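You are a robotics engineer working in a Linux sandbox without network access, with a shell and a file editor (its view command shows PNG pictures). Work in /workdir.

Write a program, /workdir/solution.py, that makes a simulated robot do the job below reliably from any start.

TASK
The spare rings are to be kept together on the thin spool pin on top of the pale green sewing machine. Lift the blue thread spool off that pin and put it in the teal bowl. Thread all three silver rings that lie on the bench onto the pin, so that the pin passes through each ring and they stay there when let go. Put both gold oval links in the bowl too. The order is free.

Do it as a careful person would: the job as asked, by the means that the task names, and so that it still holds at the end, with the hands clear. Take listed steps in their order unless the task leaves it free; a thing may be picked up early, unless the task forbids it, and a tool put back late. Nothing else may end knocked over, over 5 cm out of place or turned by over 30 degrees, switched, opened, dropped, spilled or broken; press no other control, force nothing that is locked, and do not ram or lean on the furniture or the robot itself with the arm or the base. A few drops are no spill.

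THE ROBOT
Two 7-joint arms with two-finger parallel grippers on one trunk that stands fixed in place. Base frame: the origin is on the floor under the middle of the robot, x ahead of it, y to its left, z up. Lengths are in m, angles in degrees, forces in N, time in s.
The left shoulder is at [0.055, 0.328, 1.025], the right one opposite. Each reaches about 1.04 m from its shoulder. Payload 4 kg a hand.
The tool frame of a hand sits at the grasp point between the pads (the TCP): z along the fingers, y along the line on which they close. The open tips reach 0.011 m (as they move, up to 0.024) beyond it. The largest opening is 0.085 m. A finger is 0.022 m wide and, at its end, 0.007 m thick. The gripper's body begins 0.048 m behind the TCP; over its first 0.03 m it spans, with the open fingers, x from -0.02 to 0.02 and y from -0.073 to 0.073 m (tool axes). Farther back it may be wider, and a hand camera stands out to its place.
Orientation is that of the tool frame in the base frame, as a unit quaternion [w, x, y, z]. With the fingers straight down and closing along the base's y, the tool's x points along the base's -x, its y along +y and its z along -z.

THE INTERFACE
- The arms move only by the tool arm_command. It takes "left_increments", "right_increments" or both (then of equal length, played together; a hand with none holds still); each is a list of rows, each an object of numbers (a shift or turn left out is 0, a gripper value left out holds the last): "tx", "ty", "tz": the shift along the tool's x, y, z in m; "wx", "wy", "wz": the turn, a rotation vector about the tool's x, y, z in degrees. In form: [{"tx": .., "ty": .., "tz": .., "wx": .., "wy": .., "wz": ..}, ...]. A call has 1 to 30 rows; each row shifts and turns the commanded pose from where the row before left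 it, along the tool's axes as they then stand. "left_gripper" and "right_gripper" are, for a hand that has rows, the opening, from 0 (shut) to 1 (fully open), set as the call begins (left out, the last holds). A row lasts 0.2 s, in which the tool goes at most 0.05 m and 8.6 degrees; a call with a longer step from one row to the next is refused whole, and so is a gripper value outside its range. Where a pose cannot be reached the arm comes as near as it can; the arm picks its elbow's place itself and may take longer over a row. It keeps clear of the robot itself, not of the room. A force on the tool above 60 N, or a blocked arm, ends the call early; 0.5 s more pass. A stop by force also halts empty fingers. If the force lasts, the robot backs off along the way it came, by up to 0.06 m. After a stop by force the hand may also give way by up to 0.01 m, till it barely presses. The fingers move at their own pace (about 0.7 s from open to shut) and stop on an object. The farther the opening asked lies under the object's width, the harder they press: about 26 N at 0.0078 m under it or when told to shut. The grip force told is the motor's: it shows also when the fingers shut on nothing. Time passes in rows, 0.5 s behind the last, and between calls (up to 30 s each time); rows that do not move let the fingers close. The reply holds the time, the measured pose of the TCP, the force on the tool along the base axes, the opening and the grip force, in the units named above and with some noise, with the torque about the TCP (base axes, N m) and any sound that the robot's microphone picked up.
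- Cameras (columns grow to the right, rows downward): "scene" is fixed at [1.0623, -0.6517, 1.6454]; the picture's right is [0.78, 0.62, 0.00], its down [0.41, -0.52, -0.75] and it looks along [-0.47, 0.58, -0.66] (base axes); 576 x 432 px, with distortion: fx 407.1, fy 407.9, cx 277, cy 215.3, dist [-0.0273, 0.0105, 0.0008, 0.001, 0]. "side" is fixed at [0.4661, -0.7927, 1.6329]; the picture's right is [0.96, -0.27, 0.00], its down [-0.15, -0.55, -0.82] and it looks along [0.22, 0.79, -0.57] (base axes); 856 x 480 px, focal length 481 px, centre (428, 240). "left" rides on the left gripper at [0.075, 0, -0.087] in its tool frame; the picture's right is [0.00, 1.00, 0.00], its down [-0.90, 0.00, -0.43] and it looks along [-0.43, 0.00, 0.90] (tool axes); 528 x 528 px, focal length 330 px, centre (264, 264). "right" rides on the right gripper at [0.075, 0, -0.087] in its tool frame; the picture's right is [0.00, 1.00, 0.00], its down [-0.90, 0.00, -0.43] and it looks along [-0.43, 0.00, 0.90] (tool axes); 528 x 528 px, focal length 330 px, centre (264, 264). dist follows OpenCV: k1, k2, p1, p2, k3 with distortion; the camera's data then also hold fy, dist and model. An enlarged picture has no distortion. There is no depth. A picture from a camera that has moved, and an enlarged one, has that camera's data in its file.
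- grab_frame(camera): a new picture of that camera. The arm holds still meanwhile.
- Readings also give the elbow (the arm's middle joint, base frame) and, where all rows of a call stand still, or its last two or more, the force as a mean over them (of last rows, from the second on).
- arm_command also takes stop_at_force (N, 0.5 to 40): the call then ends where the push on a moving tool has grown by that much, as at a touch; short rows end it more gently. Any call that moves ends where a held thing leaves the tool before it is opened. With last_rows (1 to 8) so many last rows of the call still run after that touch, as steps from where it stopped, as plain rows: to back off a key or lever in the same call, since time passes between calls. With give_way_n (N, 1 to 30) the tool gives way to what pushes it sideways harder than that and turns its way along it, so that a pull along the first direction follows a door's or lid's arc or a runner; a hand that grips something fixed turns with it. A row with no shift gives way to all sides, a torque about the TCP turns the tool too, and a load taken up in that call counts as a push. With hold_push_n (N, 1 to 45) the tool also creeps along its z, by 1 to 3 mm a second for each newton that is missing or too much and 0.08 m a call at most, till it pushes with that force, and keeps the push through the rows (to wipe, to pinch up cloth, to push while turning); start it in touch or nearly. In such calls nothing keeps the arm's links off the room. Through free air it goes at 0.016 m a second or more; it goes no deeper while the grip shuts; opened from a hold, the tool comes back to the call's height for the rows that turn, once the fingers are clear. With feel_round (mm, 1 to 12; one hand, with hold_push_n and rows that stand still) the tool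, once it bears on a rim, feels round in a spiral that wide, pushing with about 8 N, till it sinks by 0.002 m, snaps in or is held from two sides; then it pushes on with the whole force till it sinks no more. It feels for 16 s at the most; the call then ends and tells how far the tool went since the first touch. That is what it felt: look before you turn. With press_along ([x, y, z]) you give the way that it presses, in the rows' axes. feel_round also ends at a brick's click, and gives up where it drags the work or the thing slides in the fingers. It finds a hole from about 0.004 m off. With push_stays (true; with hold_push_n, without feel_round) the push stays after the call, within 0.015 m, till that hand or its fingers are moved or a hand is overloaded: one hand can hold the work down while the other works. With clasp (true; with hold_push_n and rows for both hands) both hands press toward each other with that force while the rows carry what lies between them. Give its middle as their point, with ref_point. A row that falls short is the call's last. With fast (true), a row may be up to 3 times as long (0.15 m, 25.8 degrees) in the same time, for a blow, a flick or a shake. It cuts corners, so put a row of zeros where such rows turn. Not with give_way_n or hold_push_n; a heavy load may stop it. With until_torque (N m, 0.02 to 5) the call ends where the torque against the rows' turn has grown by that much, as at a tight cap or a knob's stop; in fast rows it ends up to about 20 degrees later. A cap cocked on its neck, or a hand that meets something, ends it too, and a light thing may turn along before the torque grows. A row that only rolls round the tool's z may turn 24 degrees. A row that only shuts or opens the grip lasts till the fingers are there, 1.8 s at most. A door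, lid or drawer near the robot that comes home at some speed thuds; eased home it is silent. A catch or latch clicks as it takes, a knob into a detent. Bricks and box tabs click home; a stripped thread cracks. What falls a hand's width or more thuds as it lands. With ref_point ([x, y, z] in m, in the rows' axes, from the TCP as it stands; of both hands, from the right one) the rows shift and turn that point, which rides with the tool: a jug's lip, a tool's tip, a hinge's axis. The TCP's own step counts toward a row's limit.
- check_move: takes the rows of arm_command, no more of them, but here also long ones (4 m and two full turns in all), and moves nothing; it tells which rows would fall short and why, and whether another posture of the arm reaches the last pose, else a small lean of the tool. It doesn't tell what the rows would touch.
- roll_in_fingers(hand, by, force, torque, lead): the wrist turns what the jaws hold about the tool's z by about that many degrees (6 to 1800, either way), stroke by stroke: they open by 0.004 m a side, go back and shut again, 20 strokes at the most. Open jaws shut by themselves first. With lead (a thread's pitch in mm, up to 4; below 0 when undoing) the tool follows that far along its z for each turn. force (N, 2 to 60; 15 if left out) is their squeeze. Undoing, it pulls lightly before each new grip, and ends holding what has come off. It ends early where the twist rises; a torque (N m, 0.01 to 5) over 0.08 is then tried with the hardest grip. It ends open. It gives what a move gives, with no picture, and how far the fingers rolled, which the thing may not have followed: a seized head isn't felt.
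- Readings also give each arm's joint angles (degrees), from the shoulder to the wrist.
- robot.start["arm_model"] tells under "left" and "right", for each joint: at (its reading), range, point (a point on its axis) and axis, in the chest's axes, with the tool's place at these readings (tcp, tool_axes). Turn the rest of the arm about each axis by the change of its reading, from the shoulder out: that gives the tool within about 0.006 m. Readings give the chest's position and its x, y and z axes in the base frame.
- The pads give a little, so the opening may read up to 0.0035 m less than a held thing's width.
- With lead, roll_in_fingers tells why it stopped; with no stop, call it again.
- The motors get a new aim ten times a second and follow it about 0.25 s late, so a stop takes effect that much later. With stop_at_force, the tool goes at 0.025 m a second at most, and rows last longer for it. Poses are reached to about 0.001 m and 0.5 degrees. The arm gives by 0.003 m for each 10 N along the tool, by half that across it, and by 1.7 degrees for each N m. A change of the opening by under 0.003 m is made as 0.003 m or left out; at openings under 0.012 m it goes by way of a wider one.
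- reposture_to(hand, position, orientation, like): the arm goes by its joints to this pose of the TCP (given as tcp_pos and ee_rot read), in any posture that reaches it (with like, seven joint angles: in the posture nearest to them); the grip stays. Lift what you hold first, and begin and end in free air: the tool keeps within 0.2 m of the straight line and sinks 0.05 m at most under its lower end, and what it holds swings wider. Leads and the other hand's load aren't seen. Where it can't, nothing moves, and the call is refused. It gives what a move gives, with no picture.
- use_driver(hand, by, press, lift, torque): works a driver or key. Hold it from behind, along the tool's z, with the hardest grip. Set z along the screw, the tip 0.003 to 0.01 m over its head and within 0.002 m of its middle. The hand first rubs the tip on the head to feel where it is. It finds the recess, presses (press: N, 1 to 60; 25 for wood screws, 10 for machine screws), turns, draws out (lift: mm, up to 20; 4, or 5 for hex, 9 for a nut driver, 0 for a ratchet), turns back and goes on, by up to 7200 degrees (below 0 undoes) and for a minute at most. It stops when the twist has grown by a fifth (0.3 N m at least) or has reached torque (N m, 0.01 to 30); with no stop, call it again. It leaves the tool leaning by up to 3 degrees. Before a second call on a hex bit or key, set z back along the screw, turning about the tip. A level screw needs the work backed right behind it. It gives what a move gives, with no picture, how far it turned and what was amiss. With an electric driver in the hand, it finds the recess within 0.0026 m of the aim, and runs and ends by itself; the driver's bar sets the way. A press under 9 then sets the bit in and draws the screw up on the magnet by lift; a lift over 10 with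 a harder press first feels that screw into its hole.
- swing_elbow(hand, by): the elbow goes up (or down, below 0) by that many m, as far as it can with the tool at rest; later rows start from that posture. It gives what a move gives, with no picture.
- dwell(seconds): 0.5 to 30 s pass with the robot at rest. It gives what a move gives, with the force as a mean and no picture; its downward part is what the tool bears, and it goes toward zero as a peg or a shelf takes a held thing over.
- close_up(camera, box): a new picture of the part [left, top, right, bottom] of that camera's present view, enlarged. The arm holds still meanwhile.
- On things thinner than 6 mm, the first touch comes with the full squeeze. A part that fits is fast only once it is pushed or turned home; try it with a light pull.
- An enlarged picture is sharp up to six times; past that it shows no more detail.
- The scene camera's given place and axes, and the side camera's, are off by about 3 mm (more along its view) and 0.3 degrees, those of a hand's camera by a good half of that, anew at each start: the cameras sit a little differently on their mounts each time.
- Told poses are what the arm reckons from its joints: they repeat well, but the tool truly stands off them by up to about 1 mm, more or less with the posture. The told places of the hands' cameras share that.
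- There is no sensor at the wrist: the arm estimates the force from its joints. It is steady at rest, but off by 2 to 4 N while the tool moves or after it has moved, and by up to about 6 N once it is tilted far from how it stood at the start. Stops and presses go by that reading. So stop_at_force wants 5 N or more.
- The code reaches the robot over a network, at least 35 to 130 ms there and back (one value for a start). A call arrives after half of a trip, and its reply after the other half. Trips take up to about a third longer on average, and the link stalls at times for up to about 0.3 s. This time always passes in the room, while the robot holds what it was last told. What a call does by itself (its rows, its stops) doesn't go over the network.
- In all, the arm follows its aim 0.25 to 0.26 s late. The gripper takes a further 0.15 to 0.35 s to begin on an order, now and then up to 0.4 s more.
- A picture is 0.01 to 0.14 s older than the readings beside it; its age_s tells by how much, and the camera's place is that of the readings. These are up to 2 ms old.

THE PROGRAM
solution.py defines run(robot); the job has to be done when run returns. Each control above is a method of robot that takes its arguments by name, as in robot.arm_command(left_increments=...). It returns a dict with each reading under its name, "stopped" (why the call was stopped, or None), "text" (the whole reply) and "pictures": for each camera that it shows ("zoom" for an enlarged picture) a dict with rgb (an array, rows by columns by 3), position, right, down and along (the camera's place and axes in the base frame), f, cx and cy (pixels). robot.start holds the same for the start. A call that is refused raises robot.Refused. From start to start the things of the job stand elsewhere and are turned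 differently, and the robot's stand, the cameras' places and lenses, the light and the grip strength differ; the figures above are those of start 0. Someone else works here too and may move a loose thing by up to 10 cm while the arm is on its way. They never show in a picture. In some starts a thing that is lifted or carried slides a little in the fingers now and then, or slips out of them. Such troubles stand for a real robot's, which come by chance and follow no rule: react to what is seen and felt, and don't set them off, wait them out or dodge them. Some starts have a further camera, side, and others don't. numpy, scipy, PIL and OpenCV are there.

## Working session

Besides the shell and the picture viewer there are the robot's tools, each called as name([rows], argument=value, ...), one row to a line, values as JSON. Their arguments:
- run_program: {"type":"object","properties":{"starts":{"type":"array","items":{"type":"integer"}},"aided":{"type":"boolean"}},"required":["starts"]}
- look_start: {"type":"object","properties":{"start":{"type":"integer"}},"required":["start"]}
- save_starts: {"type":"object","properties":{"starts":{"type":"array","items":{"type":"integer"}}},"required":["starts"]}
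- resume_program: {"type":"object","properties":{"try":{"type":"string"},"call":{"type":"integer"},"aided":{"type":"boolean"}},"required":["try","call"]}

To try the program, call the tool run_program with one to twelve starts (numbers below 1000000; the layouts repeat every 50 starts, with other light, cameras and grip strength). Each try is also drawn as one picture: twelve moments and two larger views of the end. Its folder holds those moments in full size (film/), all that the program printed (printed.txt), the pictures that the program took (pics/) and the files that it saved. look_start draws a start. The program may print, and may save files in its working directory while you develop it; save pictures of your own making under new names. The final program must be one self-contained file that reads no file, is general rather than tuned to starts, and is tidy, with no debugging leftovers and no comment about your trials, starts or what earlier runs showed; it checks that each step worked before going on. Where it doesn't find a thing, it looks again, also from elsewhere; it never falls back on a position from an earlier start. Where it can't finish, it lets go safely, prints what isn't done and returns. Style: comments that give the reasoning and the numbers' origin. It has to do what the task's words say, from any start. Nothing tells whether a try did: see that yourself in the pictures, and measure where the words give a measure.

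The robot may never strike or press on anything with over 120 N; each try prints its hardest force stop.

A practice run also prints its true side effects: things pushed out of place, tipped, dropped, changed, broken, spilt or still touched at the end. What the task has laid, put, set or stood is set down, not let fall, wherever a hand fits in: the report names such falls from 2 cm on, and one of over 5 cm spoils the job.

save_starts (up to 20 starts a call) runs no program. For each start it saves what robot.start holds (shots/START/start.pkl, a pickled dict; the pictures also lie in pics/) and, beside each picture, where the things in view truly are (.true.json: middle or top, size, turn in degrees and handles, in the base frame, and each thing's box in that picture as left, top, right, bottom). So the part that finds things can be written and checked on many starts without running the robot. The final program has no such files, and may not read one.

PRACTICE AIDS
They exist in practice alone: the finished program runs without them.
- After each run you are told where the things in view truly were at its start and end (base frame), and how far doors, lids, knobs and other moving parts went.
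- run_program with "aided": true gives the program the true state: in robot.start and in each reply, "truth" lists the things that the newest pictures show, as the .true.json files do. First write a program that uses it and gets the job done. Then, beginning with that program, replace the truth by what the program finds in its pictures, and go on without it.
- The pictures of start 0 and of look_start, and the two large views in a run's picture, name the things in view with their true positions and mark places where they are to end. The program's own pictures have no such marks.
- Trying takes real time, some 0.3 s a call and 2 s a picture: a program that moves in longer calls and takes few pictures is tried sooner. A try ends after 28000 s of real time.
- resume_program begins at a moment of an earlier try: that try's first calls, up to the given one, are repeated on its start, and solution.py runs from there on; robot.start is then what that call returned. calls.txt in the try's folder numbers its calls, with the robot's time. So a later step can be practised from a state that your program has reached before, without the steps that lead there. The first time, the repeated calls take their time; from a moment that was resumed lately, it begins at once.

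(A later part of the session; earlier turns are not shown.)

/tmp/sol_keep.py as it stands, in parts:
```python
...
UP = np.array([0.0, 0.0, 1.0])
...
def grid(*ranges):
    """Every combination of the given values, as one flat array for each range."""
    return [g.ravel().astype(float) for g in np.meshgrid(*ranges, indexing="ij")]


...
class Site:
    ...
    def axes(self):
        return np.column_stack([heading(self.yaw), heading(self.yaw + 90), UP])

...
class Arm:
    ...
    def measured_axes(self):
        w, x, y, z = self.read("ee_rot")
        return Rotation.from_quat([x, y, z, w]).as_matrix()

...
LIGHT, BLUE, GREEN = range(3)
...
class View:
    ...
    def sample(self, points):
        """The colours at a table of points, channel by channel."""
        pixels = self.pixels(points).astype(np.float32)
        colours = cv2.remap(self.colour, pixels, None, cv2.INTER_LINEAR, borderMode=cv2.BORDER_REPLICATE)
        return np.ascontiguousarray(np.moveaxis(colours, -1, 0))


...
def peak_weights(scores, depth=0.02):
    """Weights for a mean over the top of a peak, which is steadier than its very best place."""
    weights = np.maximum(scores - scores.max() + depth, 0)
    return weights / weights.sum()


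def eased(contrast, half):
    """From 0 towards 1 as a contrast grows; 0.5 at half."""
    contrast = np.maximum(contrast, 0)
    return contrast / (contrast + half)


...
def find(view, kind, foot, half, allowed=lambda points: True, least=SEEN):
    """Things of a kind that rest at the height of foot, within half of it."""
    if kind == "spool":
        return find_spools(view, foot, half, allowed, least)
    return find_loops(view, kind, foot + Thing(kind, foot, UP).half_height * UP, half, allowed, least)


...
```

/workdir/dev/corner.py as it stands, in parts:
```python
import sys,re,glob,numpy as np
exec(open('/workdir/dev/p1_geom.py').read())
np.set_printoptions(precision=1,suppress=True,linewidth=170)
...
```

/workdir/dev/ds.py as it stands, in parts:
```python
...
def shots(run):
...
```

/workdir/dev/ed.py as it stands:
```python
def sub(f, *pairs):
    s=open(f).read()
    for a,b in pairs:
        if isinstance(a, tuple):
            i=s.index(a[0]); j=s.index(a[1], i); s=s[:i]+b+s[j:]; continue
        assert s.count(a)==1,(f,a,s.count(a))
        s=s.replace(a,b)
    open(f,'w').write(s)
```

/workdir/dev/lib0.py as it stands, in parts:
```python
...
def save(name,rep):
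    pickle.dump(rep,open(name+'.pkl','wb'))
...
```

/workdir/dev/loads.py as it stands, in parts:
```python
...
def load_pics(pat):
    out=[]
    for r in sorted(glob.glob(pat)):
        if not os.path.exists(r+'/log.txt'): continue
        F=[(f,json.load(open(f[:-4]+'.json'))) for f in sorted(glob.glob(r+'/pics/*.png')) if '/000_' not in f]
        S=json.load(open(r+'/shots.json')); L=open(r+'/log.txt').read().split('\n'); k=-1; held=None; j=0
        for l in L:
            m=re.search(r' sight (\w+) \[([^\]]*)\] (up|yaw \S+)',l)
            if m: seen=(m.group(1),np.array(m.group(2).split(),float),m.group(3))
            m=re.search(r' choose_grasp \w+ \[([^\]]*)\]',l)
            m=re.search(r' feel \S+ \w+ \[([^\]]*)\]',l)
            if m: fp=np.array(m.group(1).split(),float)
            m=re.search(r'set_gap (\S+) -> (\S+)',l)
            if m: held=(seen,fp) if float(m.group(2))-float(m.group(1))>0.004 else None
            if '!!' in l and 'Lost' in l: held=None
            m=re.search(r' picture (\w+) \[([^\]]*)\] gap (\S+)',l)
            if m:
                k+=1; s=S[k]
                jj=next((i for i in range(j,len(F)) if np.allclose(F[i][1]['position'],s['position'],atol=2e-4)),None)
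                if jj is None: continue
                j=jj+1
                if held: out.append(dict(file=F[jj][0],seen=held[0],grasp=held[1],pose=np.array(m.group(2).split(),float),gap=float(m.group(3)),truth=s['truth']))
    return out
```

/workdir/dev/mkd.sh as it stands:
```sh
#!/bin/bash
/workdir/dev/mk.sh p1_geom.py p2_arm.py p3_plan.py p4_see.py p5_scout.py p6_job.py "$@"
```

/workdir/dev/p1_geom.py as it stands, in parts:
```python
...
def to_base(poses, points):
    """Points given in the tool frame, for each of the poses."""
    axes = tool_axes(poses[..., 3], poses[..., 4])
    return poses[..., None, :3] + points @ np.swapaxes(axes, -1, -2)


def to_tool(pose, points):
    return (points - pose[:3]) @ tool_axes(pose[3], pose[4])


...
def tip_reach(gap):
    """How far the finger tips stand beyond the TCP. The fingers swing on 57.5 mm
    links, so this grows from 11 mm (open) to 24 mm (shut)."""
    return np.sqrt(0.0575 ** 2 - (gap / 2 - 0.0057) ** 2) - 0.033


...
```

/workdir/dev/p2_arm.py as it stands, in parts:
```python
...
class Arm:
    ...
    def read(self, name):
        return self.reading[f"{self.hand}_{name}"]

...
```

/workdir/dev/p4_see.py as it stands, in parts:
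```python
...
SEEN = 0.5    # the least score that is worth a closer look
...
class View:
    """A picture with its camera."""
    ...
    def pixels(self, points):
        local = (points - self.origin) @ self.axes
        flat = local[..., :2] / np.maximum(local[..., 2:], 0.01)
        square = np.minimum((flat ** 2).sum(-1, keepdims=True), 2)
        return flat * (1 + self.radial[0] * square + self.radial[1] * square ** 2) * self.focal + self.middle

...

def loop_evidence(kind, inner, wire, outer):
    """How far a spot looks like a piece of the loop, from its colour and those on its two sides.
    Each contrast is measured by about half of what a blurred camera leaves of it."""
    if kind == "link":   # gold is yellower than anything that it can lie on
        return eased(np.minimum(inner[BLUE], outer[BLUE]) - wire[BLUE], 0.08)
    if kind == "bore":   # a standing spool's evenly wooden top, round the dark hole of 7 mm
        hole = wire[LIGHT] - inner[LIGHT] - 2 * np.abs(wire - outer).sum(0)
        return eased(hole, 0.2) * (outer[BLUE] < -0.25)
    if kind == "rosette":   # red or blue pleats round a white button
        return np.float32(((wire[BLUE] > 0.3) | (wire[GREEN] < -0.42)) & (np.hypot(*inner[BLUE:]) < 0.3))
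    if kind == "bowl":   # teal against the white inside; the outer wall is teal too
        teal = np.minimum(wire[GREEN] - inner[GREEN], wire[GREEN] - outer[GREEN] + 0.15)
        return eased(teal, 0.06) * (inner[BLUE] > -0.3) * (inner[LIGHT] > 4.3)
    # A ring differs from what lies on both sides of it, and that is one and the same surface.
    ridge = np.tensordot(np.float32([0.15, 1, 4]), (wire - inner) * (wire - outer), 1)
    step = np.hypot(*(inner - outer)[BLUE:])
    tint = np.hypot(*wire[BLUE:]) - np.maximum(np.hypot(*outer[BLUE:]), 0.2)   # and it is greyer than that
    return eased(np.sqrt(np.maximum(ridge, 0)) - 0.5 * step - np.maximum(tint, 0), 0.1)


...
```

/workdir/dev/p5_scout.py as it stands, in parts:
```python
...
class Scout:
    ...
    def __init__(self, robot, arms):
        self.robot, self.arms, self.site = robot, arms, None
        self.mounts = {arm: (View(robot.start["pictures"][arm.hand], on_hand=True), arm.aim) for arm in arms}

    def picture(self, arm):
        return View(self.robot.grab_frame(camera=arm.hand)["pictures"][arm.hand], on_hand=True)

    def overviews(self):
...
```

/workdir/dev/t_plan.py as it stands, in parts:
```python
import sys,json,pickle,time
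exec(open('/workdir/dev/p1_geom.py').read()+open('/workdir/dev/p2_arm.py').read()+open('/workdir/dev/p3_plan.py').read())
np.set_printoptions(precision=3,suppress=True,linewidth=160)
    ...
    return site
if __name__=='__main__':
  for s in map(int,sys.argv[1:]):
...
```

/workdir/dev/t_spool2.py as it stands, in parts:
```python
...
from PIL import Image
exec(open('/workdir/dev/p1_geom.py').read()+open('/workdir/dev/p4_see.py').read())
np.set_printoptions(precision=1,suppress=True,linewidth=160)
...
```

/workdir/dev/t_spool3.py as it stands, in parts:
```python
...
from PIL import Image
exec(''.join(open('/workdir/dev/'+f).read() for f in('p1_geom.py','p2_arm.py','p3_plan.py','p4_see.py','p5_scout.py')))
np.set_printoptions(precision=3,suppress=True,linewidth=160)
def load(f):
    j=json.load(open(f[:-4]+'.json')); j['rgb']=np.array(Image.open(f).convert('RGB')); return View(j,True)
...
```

```bash
cd /workdir/dev; cat > t_tips.py <<'EOF'
import json,glob,re,sys
exec(open('/workdir/dev/p1_geom.py').read()+open('/workdir/dev/p2_arm.py').read()+open('/workdir/dev/p3_plan.py').read()+open('/workdir/dev/p4_see.py').read())
from PIL import Image
np.set_printoptions(precision=1,suppress=True,linewidth=160)
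def records(run):
    S=json.load(open(run+'/shots.json')); P=sorted(f for f in glob.glob(run+'/pics/*.png') if '000_' not in f)
    pairs=[(s,p) for s,p in zip(S,P) if s['camera'] in ('left','right')]
    lines=open(run+'/log.txt').read().split('\n'); I=[i for i,l in enumerate(lines) if ' picture ' in l]
    for (s,p),i in zip(pairs,I):
        l=lines[i]; pose=np.array(l.split('[')[2].split(']')[0].split(),float); gap=float(l.split('gap ')[1].split()[0])
        pic=json.load(open(p.replace('.png','.json'))); pic['rgb']=np.array(Image.open(p).convert('RGB'))
        nxt=next((m for m in lines[i+1:i+6] if ' sight ' in m or ' picture ' in m),'')
        yield dict(pic=pic,hand=s['camera'],pose=pose,gap=gap,truth=s['truth'],path=p,sight=nxt if ' sight ' in nxt else None)
if __name__=='__main__':
    R=[r for r in records('/workdir/runs/039_start645')]
    R=[R[0],R[3],R[5]]+[r for r in R if r['sight']][-7:-4]
    ims=[]
    for r in R:
        v=View(r['pic'],True); g=r['gap']; im=cv2.resize(r['pic']['rgb'],None,fx=3,fy=3,interpolation=cv2.INTER_CUBIC)
        print(r['hand'],g,to_tool(r['pose'],v.origin[None])*1000)
        for s in (-1,1):
            pts=np.array([[x,s*(g/2+y),tip_reach(g)] for x,y in ((-.011,0),(.011,0),(.011,.007),(-.011,.007))]+[[.011,s*(g/2+.007),tip_reach(g)-.03]])
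            for p in v.pixels(to_base(r['pose'],pts)): cv2.circle(im,tuple(int(round(c)) for c in (p+.5)*3),3,(255,0,0),-1)
        ims.append(im[750:1130,200:1400])
    Image.fromarray(np.vstack(ims)).resize((900,int(380*6*.75))).save('/tmp/tips.png')
EOF
python3 t_tips.py
```

```text
left 0.0852 [[ 74.3  -0.8 -87.3]]
left 0.0413 [[ 75.6  -0.7 -87.1]]
left 0.024 [[ 75.3  -1.6 -87.2]]
right 0.0571 [[ 75.4  -0.3 -87.2]]
right 0.0569 [[ 75.2  -0.5 -87.1]]
right 0.0569 [[ 75.3  -0.4 -87.8]]
```

View /tmp/tips.png

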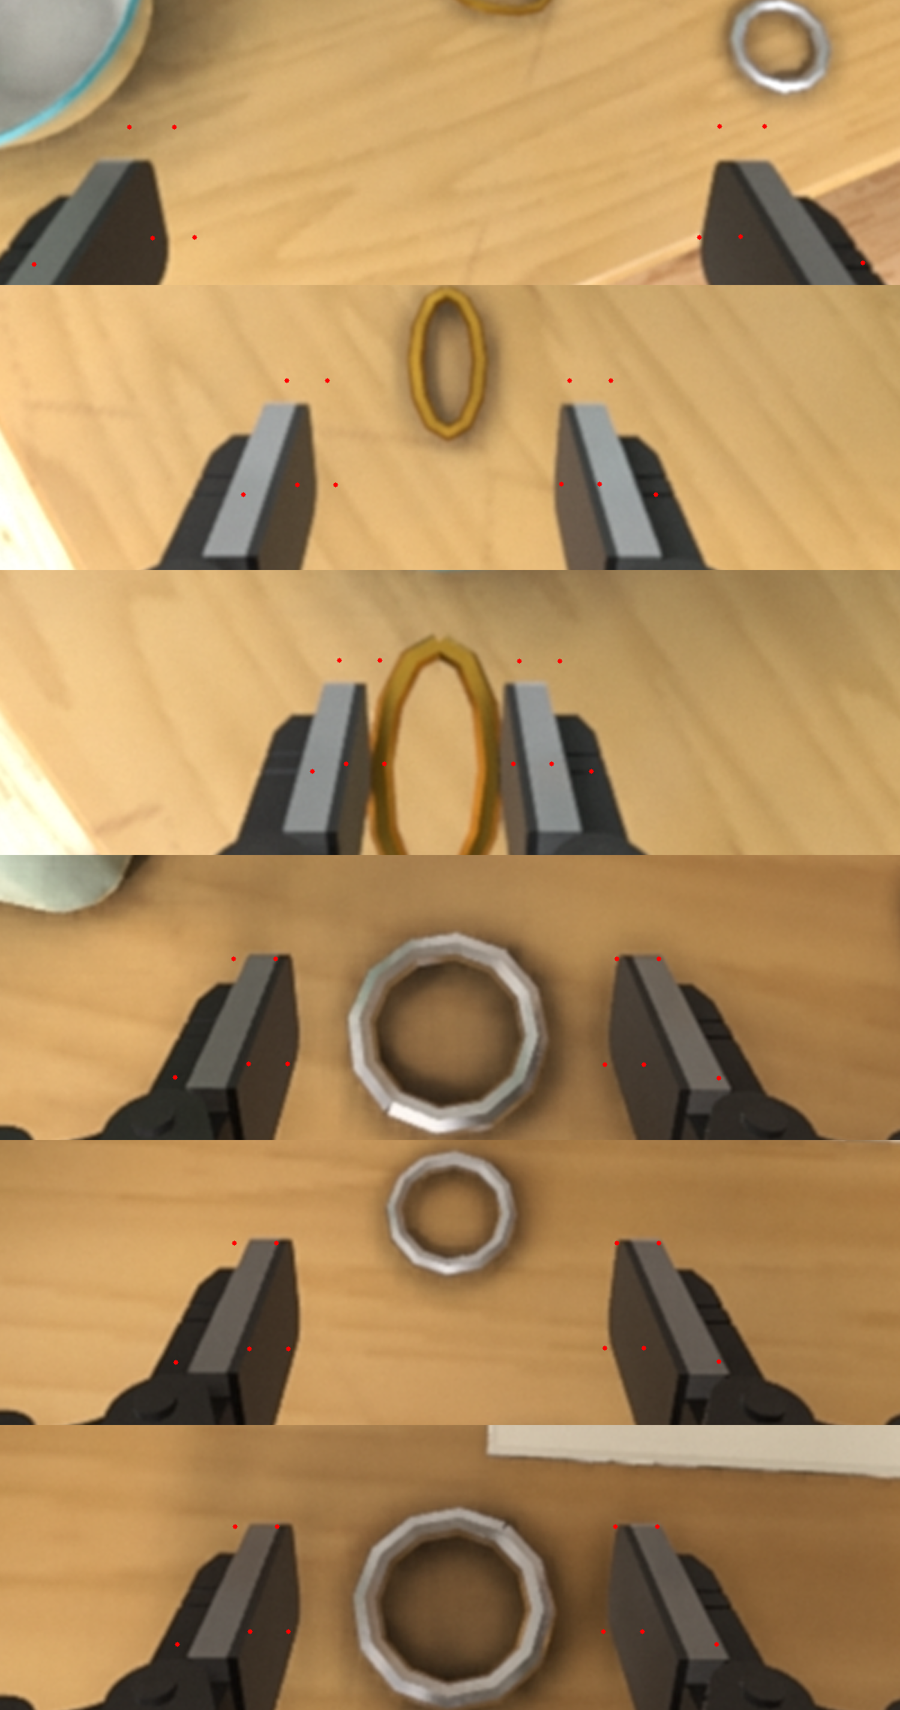

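```bash
cd /workdir/dev; cat > t_tips2.py <<'EOF'
exec(open('/workdir/dev/t_tips.py').read().split("if __name__")[0])
import os,pickle
st=pickle.load(open('/workdir/shots/0/start.pkl','rb'))
def tool_of(v):
    a=np.radians(25.5); 
    M=MOUNT_AXES
    A=v.axes@M.T; return v.origin-A@MOUNT_POS, A
w,x,y,z=st['left_ee_rot']; A0=Rotation.from_quat([x,y,z,w]).as_matrix(); v0=View(st['pictures']['left'])
MOUNT_AXES=A0.T@v0.axes; MOUNT_POS=np.array([.075,0,-.087])
def tip_shift(view,tcp,axes,gap):
    half,tip=gap/2,tip_reach(gap)
    edges=[((0.011,s*(half+y),tip),(0.0006,0,0)) for s in (-1,1) for y in np.linspace(0.001,0.006,6)]
    edges+=[((x,s*half,tip),(0,-s*0.0005,0)) for s in (-1,1) for x in np.linspace(-0.004,0.009,6)]
    on,out=np.moveaxis(np.array(edges)@axes.T,1,0)
    shift=np.zeros(3)
    for reach,pitch in ((0.008,0.0008),(0.001,0.0002)):
        steps=np.arange(-reach,reach+1e-9,pitch)
        shifts=shift+np.column_stack(grid(steps,steps,steps))@view.axes.T
        beside,finger=(view.sample(tcp+on+side*out-shifts[:,None]) for side in (1,-1))
        c=beside-finger
        scores=eased(c[LIGHT]-c[BLUE],0.4).mean(1)
        shift=peak_weights(scores,0.01)@shifts
    return shift,scores.max(),eased(c[LIGHT]-c[BLUE],0.4)[scores.argmax()].min()
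if __name__=='__main__':
  out=[]
  for run in sorted(sum((glob.glob('/workdir/runs/'+a) for a in sys.argv[1:]),[])):
    if not os.path.exists(run+'/shots.json'): continue
    n=int(run.split('start')[1]); T0=json.load(open(f'/workdir/shots/{n%50}/pics/000_scene.true.json'))['things']
    for r in records(run):
        v=View(r['pic'],True); tcp,A=tool_of(v)
        s,sc,mn=tip_shift(v,tcp,A,r['gap'])
        rec=dict(run=run,hand=r['hand'],gap=r['gap'],shift=s@v.axes,score=sc,min=mn,tilt=r['pose'][4],path=r['path'])
        if r['sight'] and ' ring ' in r['sight']:
            c=np.array(r['sight'].split('[')[2].split(']')[0].split(),float)
            T=[np.array(t['centre']) for t in (r['truth'] or T0) if t['name']=='harness ring']
            f=find(v,'ring',c-0.003*UP,0.01)
            if f and T:
                t=min(T,key=lambda t:np.linalg.norm(t-f[0].centre))
                if np.linalg.norm(t-f[0].centre)<0.008: rec.update(seen=f[0].centre,true=t,origin=v.origin,axes=v.axes,az=r['pose'][3],aided=bool(r['truth']))
        out.append(rec)
  pickle.dump(out,open('/tmp/tips.pkl','wb'))
EOF
time python3 t_tips2.py '039*' '035*' '033*' '029*'; cat > t_tips3.py <<'EOF'
import pickle,numpy as np,collections
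np.set_printoptions(precision=1,suppress=True,linewidth=160)
R=pickle.load(open('/tmp/tips.pkl','rb'))
G=collections.defaultdict(list)
for r in R: G[r['run'].split('/')[-1],r['hand']].append(r)
for k,g in list(G.items())[:24]:
    S=np.array([r['shift'] for r in g])*1000; sc=np.array([r['score'] for r in g]); m=np.median(S,0)
    print(k,len(g),'median',m,'mad',np.median(abs(S-m),0),'max',abs(S-m).max(0),'score %.2f..%.2f'%(sc.min(),sc.max()))
D=[];
for k,g in G.items():
    m=np.median([r['shift'] for r in g],0)
    for r in g: D.append([r['gap'],r['score'],r['min'],*(1000*(r['shift']-m))])
D=np.array(D)
for lo,hi in ((0,.01),(.01,.026),(.026,.033),(.033,.045),(.045,.06),(.06,.09)):
    d=D[(D[:,0]>=lo)&(D[:,0]<hi)]
    if len(d): print('gap',lo,hi,len(d),'mean',np.median(d[:,3:],0),'sd',d[:,3:].std(0))
for lo,hi in ((0,.3),(.3,.4),(.4,.45),(.45,.5),(.5,.55),(.55,.6),(.6,1)):
    d=D[(D[:,1]>=lo)&(D[:,1]<hi)&(D[:,0]>.02)]
    if len(d): print('score',lo,hi,len(d),'rms',np.sqrt((d[:,3:]**2).mean(0)),'max',abs(d[:,3:]).max(0))
EOF
python3 t_tips3.py
```

```text
('029_start108', 'left') 15 median [ 0.7 -3.1  3.5] mad [0.  0.1 0.5] max [3.1 1.7 8.9] score 0.25..0.67
('029_start108', 'right') 22 median [ 0.2 -2.2  3.1] mad [0.  0.1 0.2] max [0.1 0.6 7.2] score 0.45..0.68
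('029_start111', 'left') 33 median [ 0.2 -2.5 -1.2] mad [0.  0.1 0.3] max [0.2 0.9 7.1] score 0.28..0.69
('029_start111', 'right') 9 median [ 0.6 -1.9 -3.1] mad [0. 0. 0.] max [0.1 0.3 1. ] score 0.57..0.71
('029_start114', 'left') 15 median [-1.2 -1.4  2.1] mad [0.  0.1 0.3] max [1.8 0.7 8.6] score 0.24..0.69
('029_start114', 'right') 16 median [-0.5 -0.3 -1. ] mad [0.  0.1 0.2] max [0.1 0.3 1.8] score 0.50..0.68
('029_start123', 'left') 31 median [-0.5 -2.8 -0.4] mad [0.  0.1 0.4] max [0.1 0.5 7. ] score 0.45..0.71
('029_start123', 'right') 1 median [-0.3 -2.3 -1.3] mad [0. 0. 0.] max [0. 0. 0.] score 0.71..0.71
('029_start128', 'left') 35 median [ 0.5 -2.7 -1.5] mad [0.  0.1 0.2] max [0.1 0.5 7.2] score 0.43..0.72
('029_start144', 'right') 26 median [-1.5 -1.7 -2.4] mad [0.  0.1 0.4] max [3.7 3.2 6.5] score 0.17..0.69
('029_start144', 'left') 10 median [-0.  -3.2 -1.2] mad [0.  0.1 0.5] max [0.1 0.6 6.8] score 0.50..0.71
('033_start230', 'right') 19 median [-0.1 -2.5  0.7] mad [0.  0.1 0.1] max [3.4 1.6 9.3] score 0.46..0.68
('033_start230', 'left') 14 median [-0.1 -3.6 -0.2] mad [0.  0.  0.3] max [0.7 0.9 8.8] score 0.35..0.67
('033_start231', 'right') 29 median [ 0.7 -4.1 -1.4] mad [0.  0.1 0.2] max [1.8 1.2 9.5] score 0.23..0.67
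('033_start231', 'left') 8 median [ 0.2 -1.5  0.7] mad [0.  0.1 0.7] max [0.1 0.6 8.9] score 0.52..0.64
('033_start232', 'left') 1 median [-1.  -3.  -0.6] mad [0. 0. 0.] max [0. 0. 0.] score 0.67..0.67
('033_start232', 'right') 35 median [ 0.1 -2.2 -1. ] mad [0.  0.1 0.4] max [3.2 4.1 7.5] score 0.22..0.71
('033_start233', 'left') 15 median [ 0.8 -2.9 -1.7] mad [0.  0.1 0.3] max [ 1.5  1.3 10.4] score 0.29..0.69
('033_start233', 'right') 29 median [ 0.1 -2.9 -3.6] mad [0.  0.1 0.1] max [0.7 0.6 2.5] score 0.48..0.71
('033_start234', 'left') 6 median [-2.  -1.5 -3. ] mad [0.  0.  0.2] max [0.1 0.1 5.1] score 0.51..0.69
('033_start234', 'right') 26 median [-0.5 -3.3 -4.5] mad [0.  0.1 0.4] max [ 1.8  1.5 12.8] score 0.27..0.67
('033_start236', 'left') 10 median [ 0.2 -2.1  0.2] mad [0.  0.1 0.8] max [2.7 0.7 7.7] score 0.22..0.70
('033_start236', 'right') 27 median [ 0.8 -3.1 -2.7] mad [0.  0.1 0.2] max [1.8 0.8 6.1] score 0.47..0.71
('033_start237', 'right') 26 median [ 0.8 -1.3  0.2] mad [0.  0.1 0.4] max [0.1 0.3 5.6] score 0.46..0.69
gap 0.01 0.026 56 mean [ 0.  -0.5 -6.6] sd [0.1 0.2 1.2]
gap 0.026 0.033 38 mean [-0.   0.2  3.8] sd [1.7 1.6 4.4]
gap 0.033 0.045 231 mean [-0.   0.1  0.3] sd [0.  0.1 0.6]
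gap 0.045 0.06 370 mean [0. 0. 0.] sd [0.  0.1 0.4]
gap 0.06 0.09 327 mean [-0.  -0.1 -0. ] sd [0.4 0.2 1.2]
score 0 0.3 20 rms [2.3 2.2 7. ] max [ 4.6  4.6 12.8]
score 0.3 0.4 4 rms [0.9 0.7 6.5] max [1.6 1.1 9.6]
score 0.4 0.45 26 rms [0.9 0.5 4.6] max [2.6 0.9 8.3]
score 0.45 0.5 72 rms [0.7 0.5 3.2] max [3.4 1.7 9.3]
score 0.5 0.55 117 rms [0.2 0.2 2.2] max [1.6 0.7 8.6]
score 0.55 0.6 223 rms [0.  0.2 2.2] max [0.3 0.7 8.9]
score 0.6 1 560 rms [0.  0.1 0.5] max [0.1 0.5 6. ]
real	1m10.028s
user	1m0.175s
sys	0m10.803s
```

```bash
cd /workdir/dev; cat > t_tips4.py <<'EOF'
import pickle,numpy as np
np.set_printoptions(precision=2,suppress=True,linewidth=160)
R=[r for r in pickle.load(open('/tmp/tips.pkl','rb')) if 'seen' in r and r['gap']>.033]
def errs(r,s):
    o=r['origin']; ray=r['seen']-o; o2=o+r['axes']@s; p=o2+ray*(r['seen'][2]-o2[2])/ray[2]
    e=p-r['true']; a=np.radians(r['az']); return 1000*np.array([e[0]*np.cos(a)+e[1]*np.sin(a),-e[0]*np.sin(a)+e[1]*np.cos(a)])
near=[r for r in R if np.linalg.norm(r['seen']-r['origin'])<.15]; far=[r for r in R if np.linalg.norm(r['seen']-r['origin'])>=.15]
for name,g in (('near',near),('far',far)):
    E0=np.array([errs(r,np.zeros(3)) for r in g]); print(name,len(g),'before mean',E0.mean(0),'sd',E0.std(0),'max',abs(E0).max(0))
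    for off in (0,.002,.0025):
        E=np.array([errs(r,r['shift']+[0,off,0]) for r in g]); print('  off',off,'mean',E.mean(0),'sd',E.std(0),'max',abs(E).max(0), 'p90',np.percentile(abs(E-E.mean(0)),90,axis=0))
for r in near:
    if '039' in r['run']: print(r['run'][-8:],r['hand'],r['shift']*1000,errs(r,np.zeros(3)),errs(r,r['shift']+[0,.0025,0]))
S=np.array([r['shift'] for r in near]); print(S.mean(0)*1000,S.std(0)*1000)
EOF
python3 t_tips4.py
```

```text
near 32 before mean [-0.17  0.28] sd [1.35 1.33] max [4.05 2.78]
  off 0 mean [2.05 0.31] sd [0.91 0.77] max [3.52 2.05] p90 [1.46 1.17]
  off 0.002 mean [0.04 0.31] sd [0.92 0.77] max [1.82 2.05] p90 [1.47 1.18]
  off 0.0025 mean [-0.46  0.31] sd [0.92 0.77] max [2.32 2.05] p90 [1.47 1.18]
far 140 before mean [0.23 0.04] sd [1.52 1.6 ] max [4.4  3.56]
  off 0 mean [2.39 0.13] sd [0.92 1.02] max [4.58 2.6 ] p90 [1.52 1.64]
  off 0.002 mean [0.32 0.12] sd [0.91 1.02] max [2.43 2.6 ] p90 [1.53 1.65]
  off 0.0025 mean [-0.2   0.12] sd [0.91 1.02] max [2.6 2.6] p90 [1.53 1.65]
start283 right [ 0.9  -0.86 -4.75] [2.13 1.44] [-0.41  0.52]
start645 left [ 1.42 -3.79  4.1 ] [-4.05  1.16] [-1.98 -0.25]
[-0.03 -2.42 -1.18] [0.91 0.98 1.97]
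```

```bash
cd /workdir/dev; python3 - <<'EOF'
import sys; sys.path.insert(0,'/workdir/dev')
from ed import sub
sub('p4_see.py',
('''def loop_evidence(kind, inner, wire, outer):''','''def mount_error(view, tcp, axes, gap):
    """How far a hand's camera sits from its told place, along its own axes, and the score for that.
    It is read off the finger tips, which are darker and greyer than the bench: off their inner
    edges, and their upper ones. The corners are cut, so those lie at x = 8.5 mm and not at 11."""
    half, tip, error = gap / 2, tip_reach(gap), np.zeros(3)
    edges = [edge for side in (-1, 1) for share in np.linspace(-1, 1, 6) for edge in (   # a point, and a step out
        ((0.0065 * share, side * half, tip), (0, -side * 0.0005, 0)),
        ((0.0085, side * (half + 0.0035 + 0.0025 * share), tip), (0.0006, 0, 0)))]
    points, out = np.moveaxis(np.array(edges) @ axes.T, 1, 0)
    for reach, count in ((0.008, 21), (0.001, 11)):
        errors = error + np.column_stack(grid(*3 * [np.linspace(-reach, reach, count)]))
        shown = tcp + points - (errors @ view.axes.T)[:, None]
        contrast = view.sample(shown + out) - view.sample(shown - out)
        scores = eased(contrast[LIGHT] - contrast[BLUE], 0.4).mean(1)
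        error = peak_weights(scores, 0.01) @ errors
    return error, scores.max()


def loop_evidence(kind, inner, wire, outer):'''))
sub('p5_scout.py',
('''        self.mounts = {arm: (View(robot.start["pictures"][arm.hand], on_hand=True), arm.aim) for arm in arms}
''','''        self.mounts = {arm: (View(robot.start["pictures"][arm.hand], on_hand=True), arm.aim) for arm in arms}
        self.mount_errors = {arm: [] for arm in arms}
'''),
('''        return View(self.robot.grab_frame(camera=arm.hand)["pictures"][arm.hand], on_hand=True)
''','''        """A new picture of the hand's camera. Its told place may be off by more than the
        3 mm that a grasp on a ring forgives, so it is corrected by what the fingers show."""
        arm.reading = self.robot.grab_frame(camera=arm.hand)
        view, gap = View(arm.reading["pictures"][arm.hand], on_hand=True), arm.read("finger_gap")
        if arm.load is None and gap > 0.035:   # open, with nothing pressing on the pads
            error, score = mount_error(view, arm.read("tcp_pos"), arm.measured_axes(), gap)
            if score > SEEN:
                self.mount_errors[arm].append(error)
        if self.mount_errors[arm]:
            view.origin += view.axes @ np.median(self.mount_errors[arm], axis=0)
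        return view
'''))
s=open('t_tips2.py').read()
s=s.replace("s,sc,mn=tip_shift(v,tcp,A,r['gap'])","s,sc=mount_error(v,tcp,A,r['gap']); s=v.axes@s; mn=0")
open('t_tips2.py','w').write(s)
s=open('t_tips3.py').read().replace("[:24]","[:0]").replace("D[:,0]>.02","D[:,0]>.035")
open('t_tips3.py','w').write(s)
s=open('t_tips4.py').read().replace("(0,.002,.0025)","(0,)").replace("[0,.0025,0]","[0,0,0]")
open('t_tips4.py','w').write(s)
EOF
python3 t_tips2.py '039*' '035*' '033*' '029*'; python3 t_tips3.py; python3 t_tips4.py; awk 'length>120{print FILENAME": "FNR": "length}' p[1-6]_[gaps]*.py p6_job.py
```

```text
gap 0.01 0.026 56 mean [ 0.  -0.5 -6.7] sd [0.1 0.2 1.4]
gap 0.026 0.033 38 mean [ 0.  -0.1  3.5] sd [1.5 3.8 4. ]
gap 0.033 0.045 231 mean [-0.   0.1  0.3] sd [0.  0.1 0.6]
gap 0.045 0.06 370 mean [0. 0. 0.] sd [0.  0.1 0.4]
gap 0.06 0.09 327 mean [-0.  -0.1 -0. ] sd [0.4 0.2 1.2]
score 0.3 0.4 1 rms [0.7 0.  1.7] max [0.7 0.  1.7]
score 0.4 0.45 14 rms [1.3 0.5 3.5] max [2.6 0.9 6.9]
score 0.45 0.5 56 rms [0.8 0.4 2.3] max [3.3 1.6 9.1]
score 0.5 0.55 95 rms [0.2 0.2 0.8] max [1.6 0.8 4.3]
score 0.55 0.6 192 rms [0.  0.1 0.5] max [0.3 0.4 1.6]
score 0.6 1 557 rms [0.  0.1 0.4] max [0.1 0.3 2. ]
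near 32 before mean [-0.17  0.28] sd [1.35 1.33] max [4.05 2.78]
  off 0 mean [-0.01  0.31] sd [0.92 0.77] max [1.87 2.05] p90 [1.48 1.18]
far 140 before mean [0.23 0.04] sd [1.52 1.6 ] max [4.4  3.56]
  off 0 mean [0.17 0.12] sd [0.91 1.02] max [2.24 2.59] p90 [1.56 1.66]
start283 right [ 0.9   1.4  -3.64] [2.13 1.44] [0.04 0.53]
start645 left [ 1.42 -1.53  5.21] [-4.05  1.16] [-1.53 -0.24]
[-0.03 -0.17 -0.12] [0.91 0.97 1.97]
```

```bash
cd /workdir/dev; python3 - <<'EOF'
import sys; sys.path.insert(0,'/workdir/dev')
from ed import sub
sub('p5_scout.py',('''            if score > SEEN:
''','''            if score > 0.55:   # such fits agree within 0.4 mm; before a dark background they score less
'''))
EOF
./mkd.sh x_log.py
```

```text
(no output)
```

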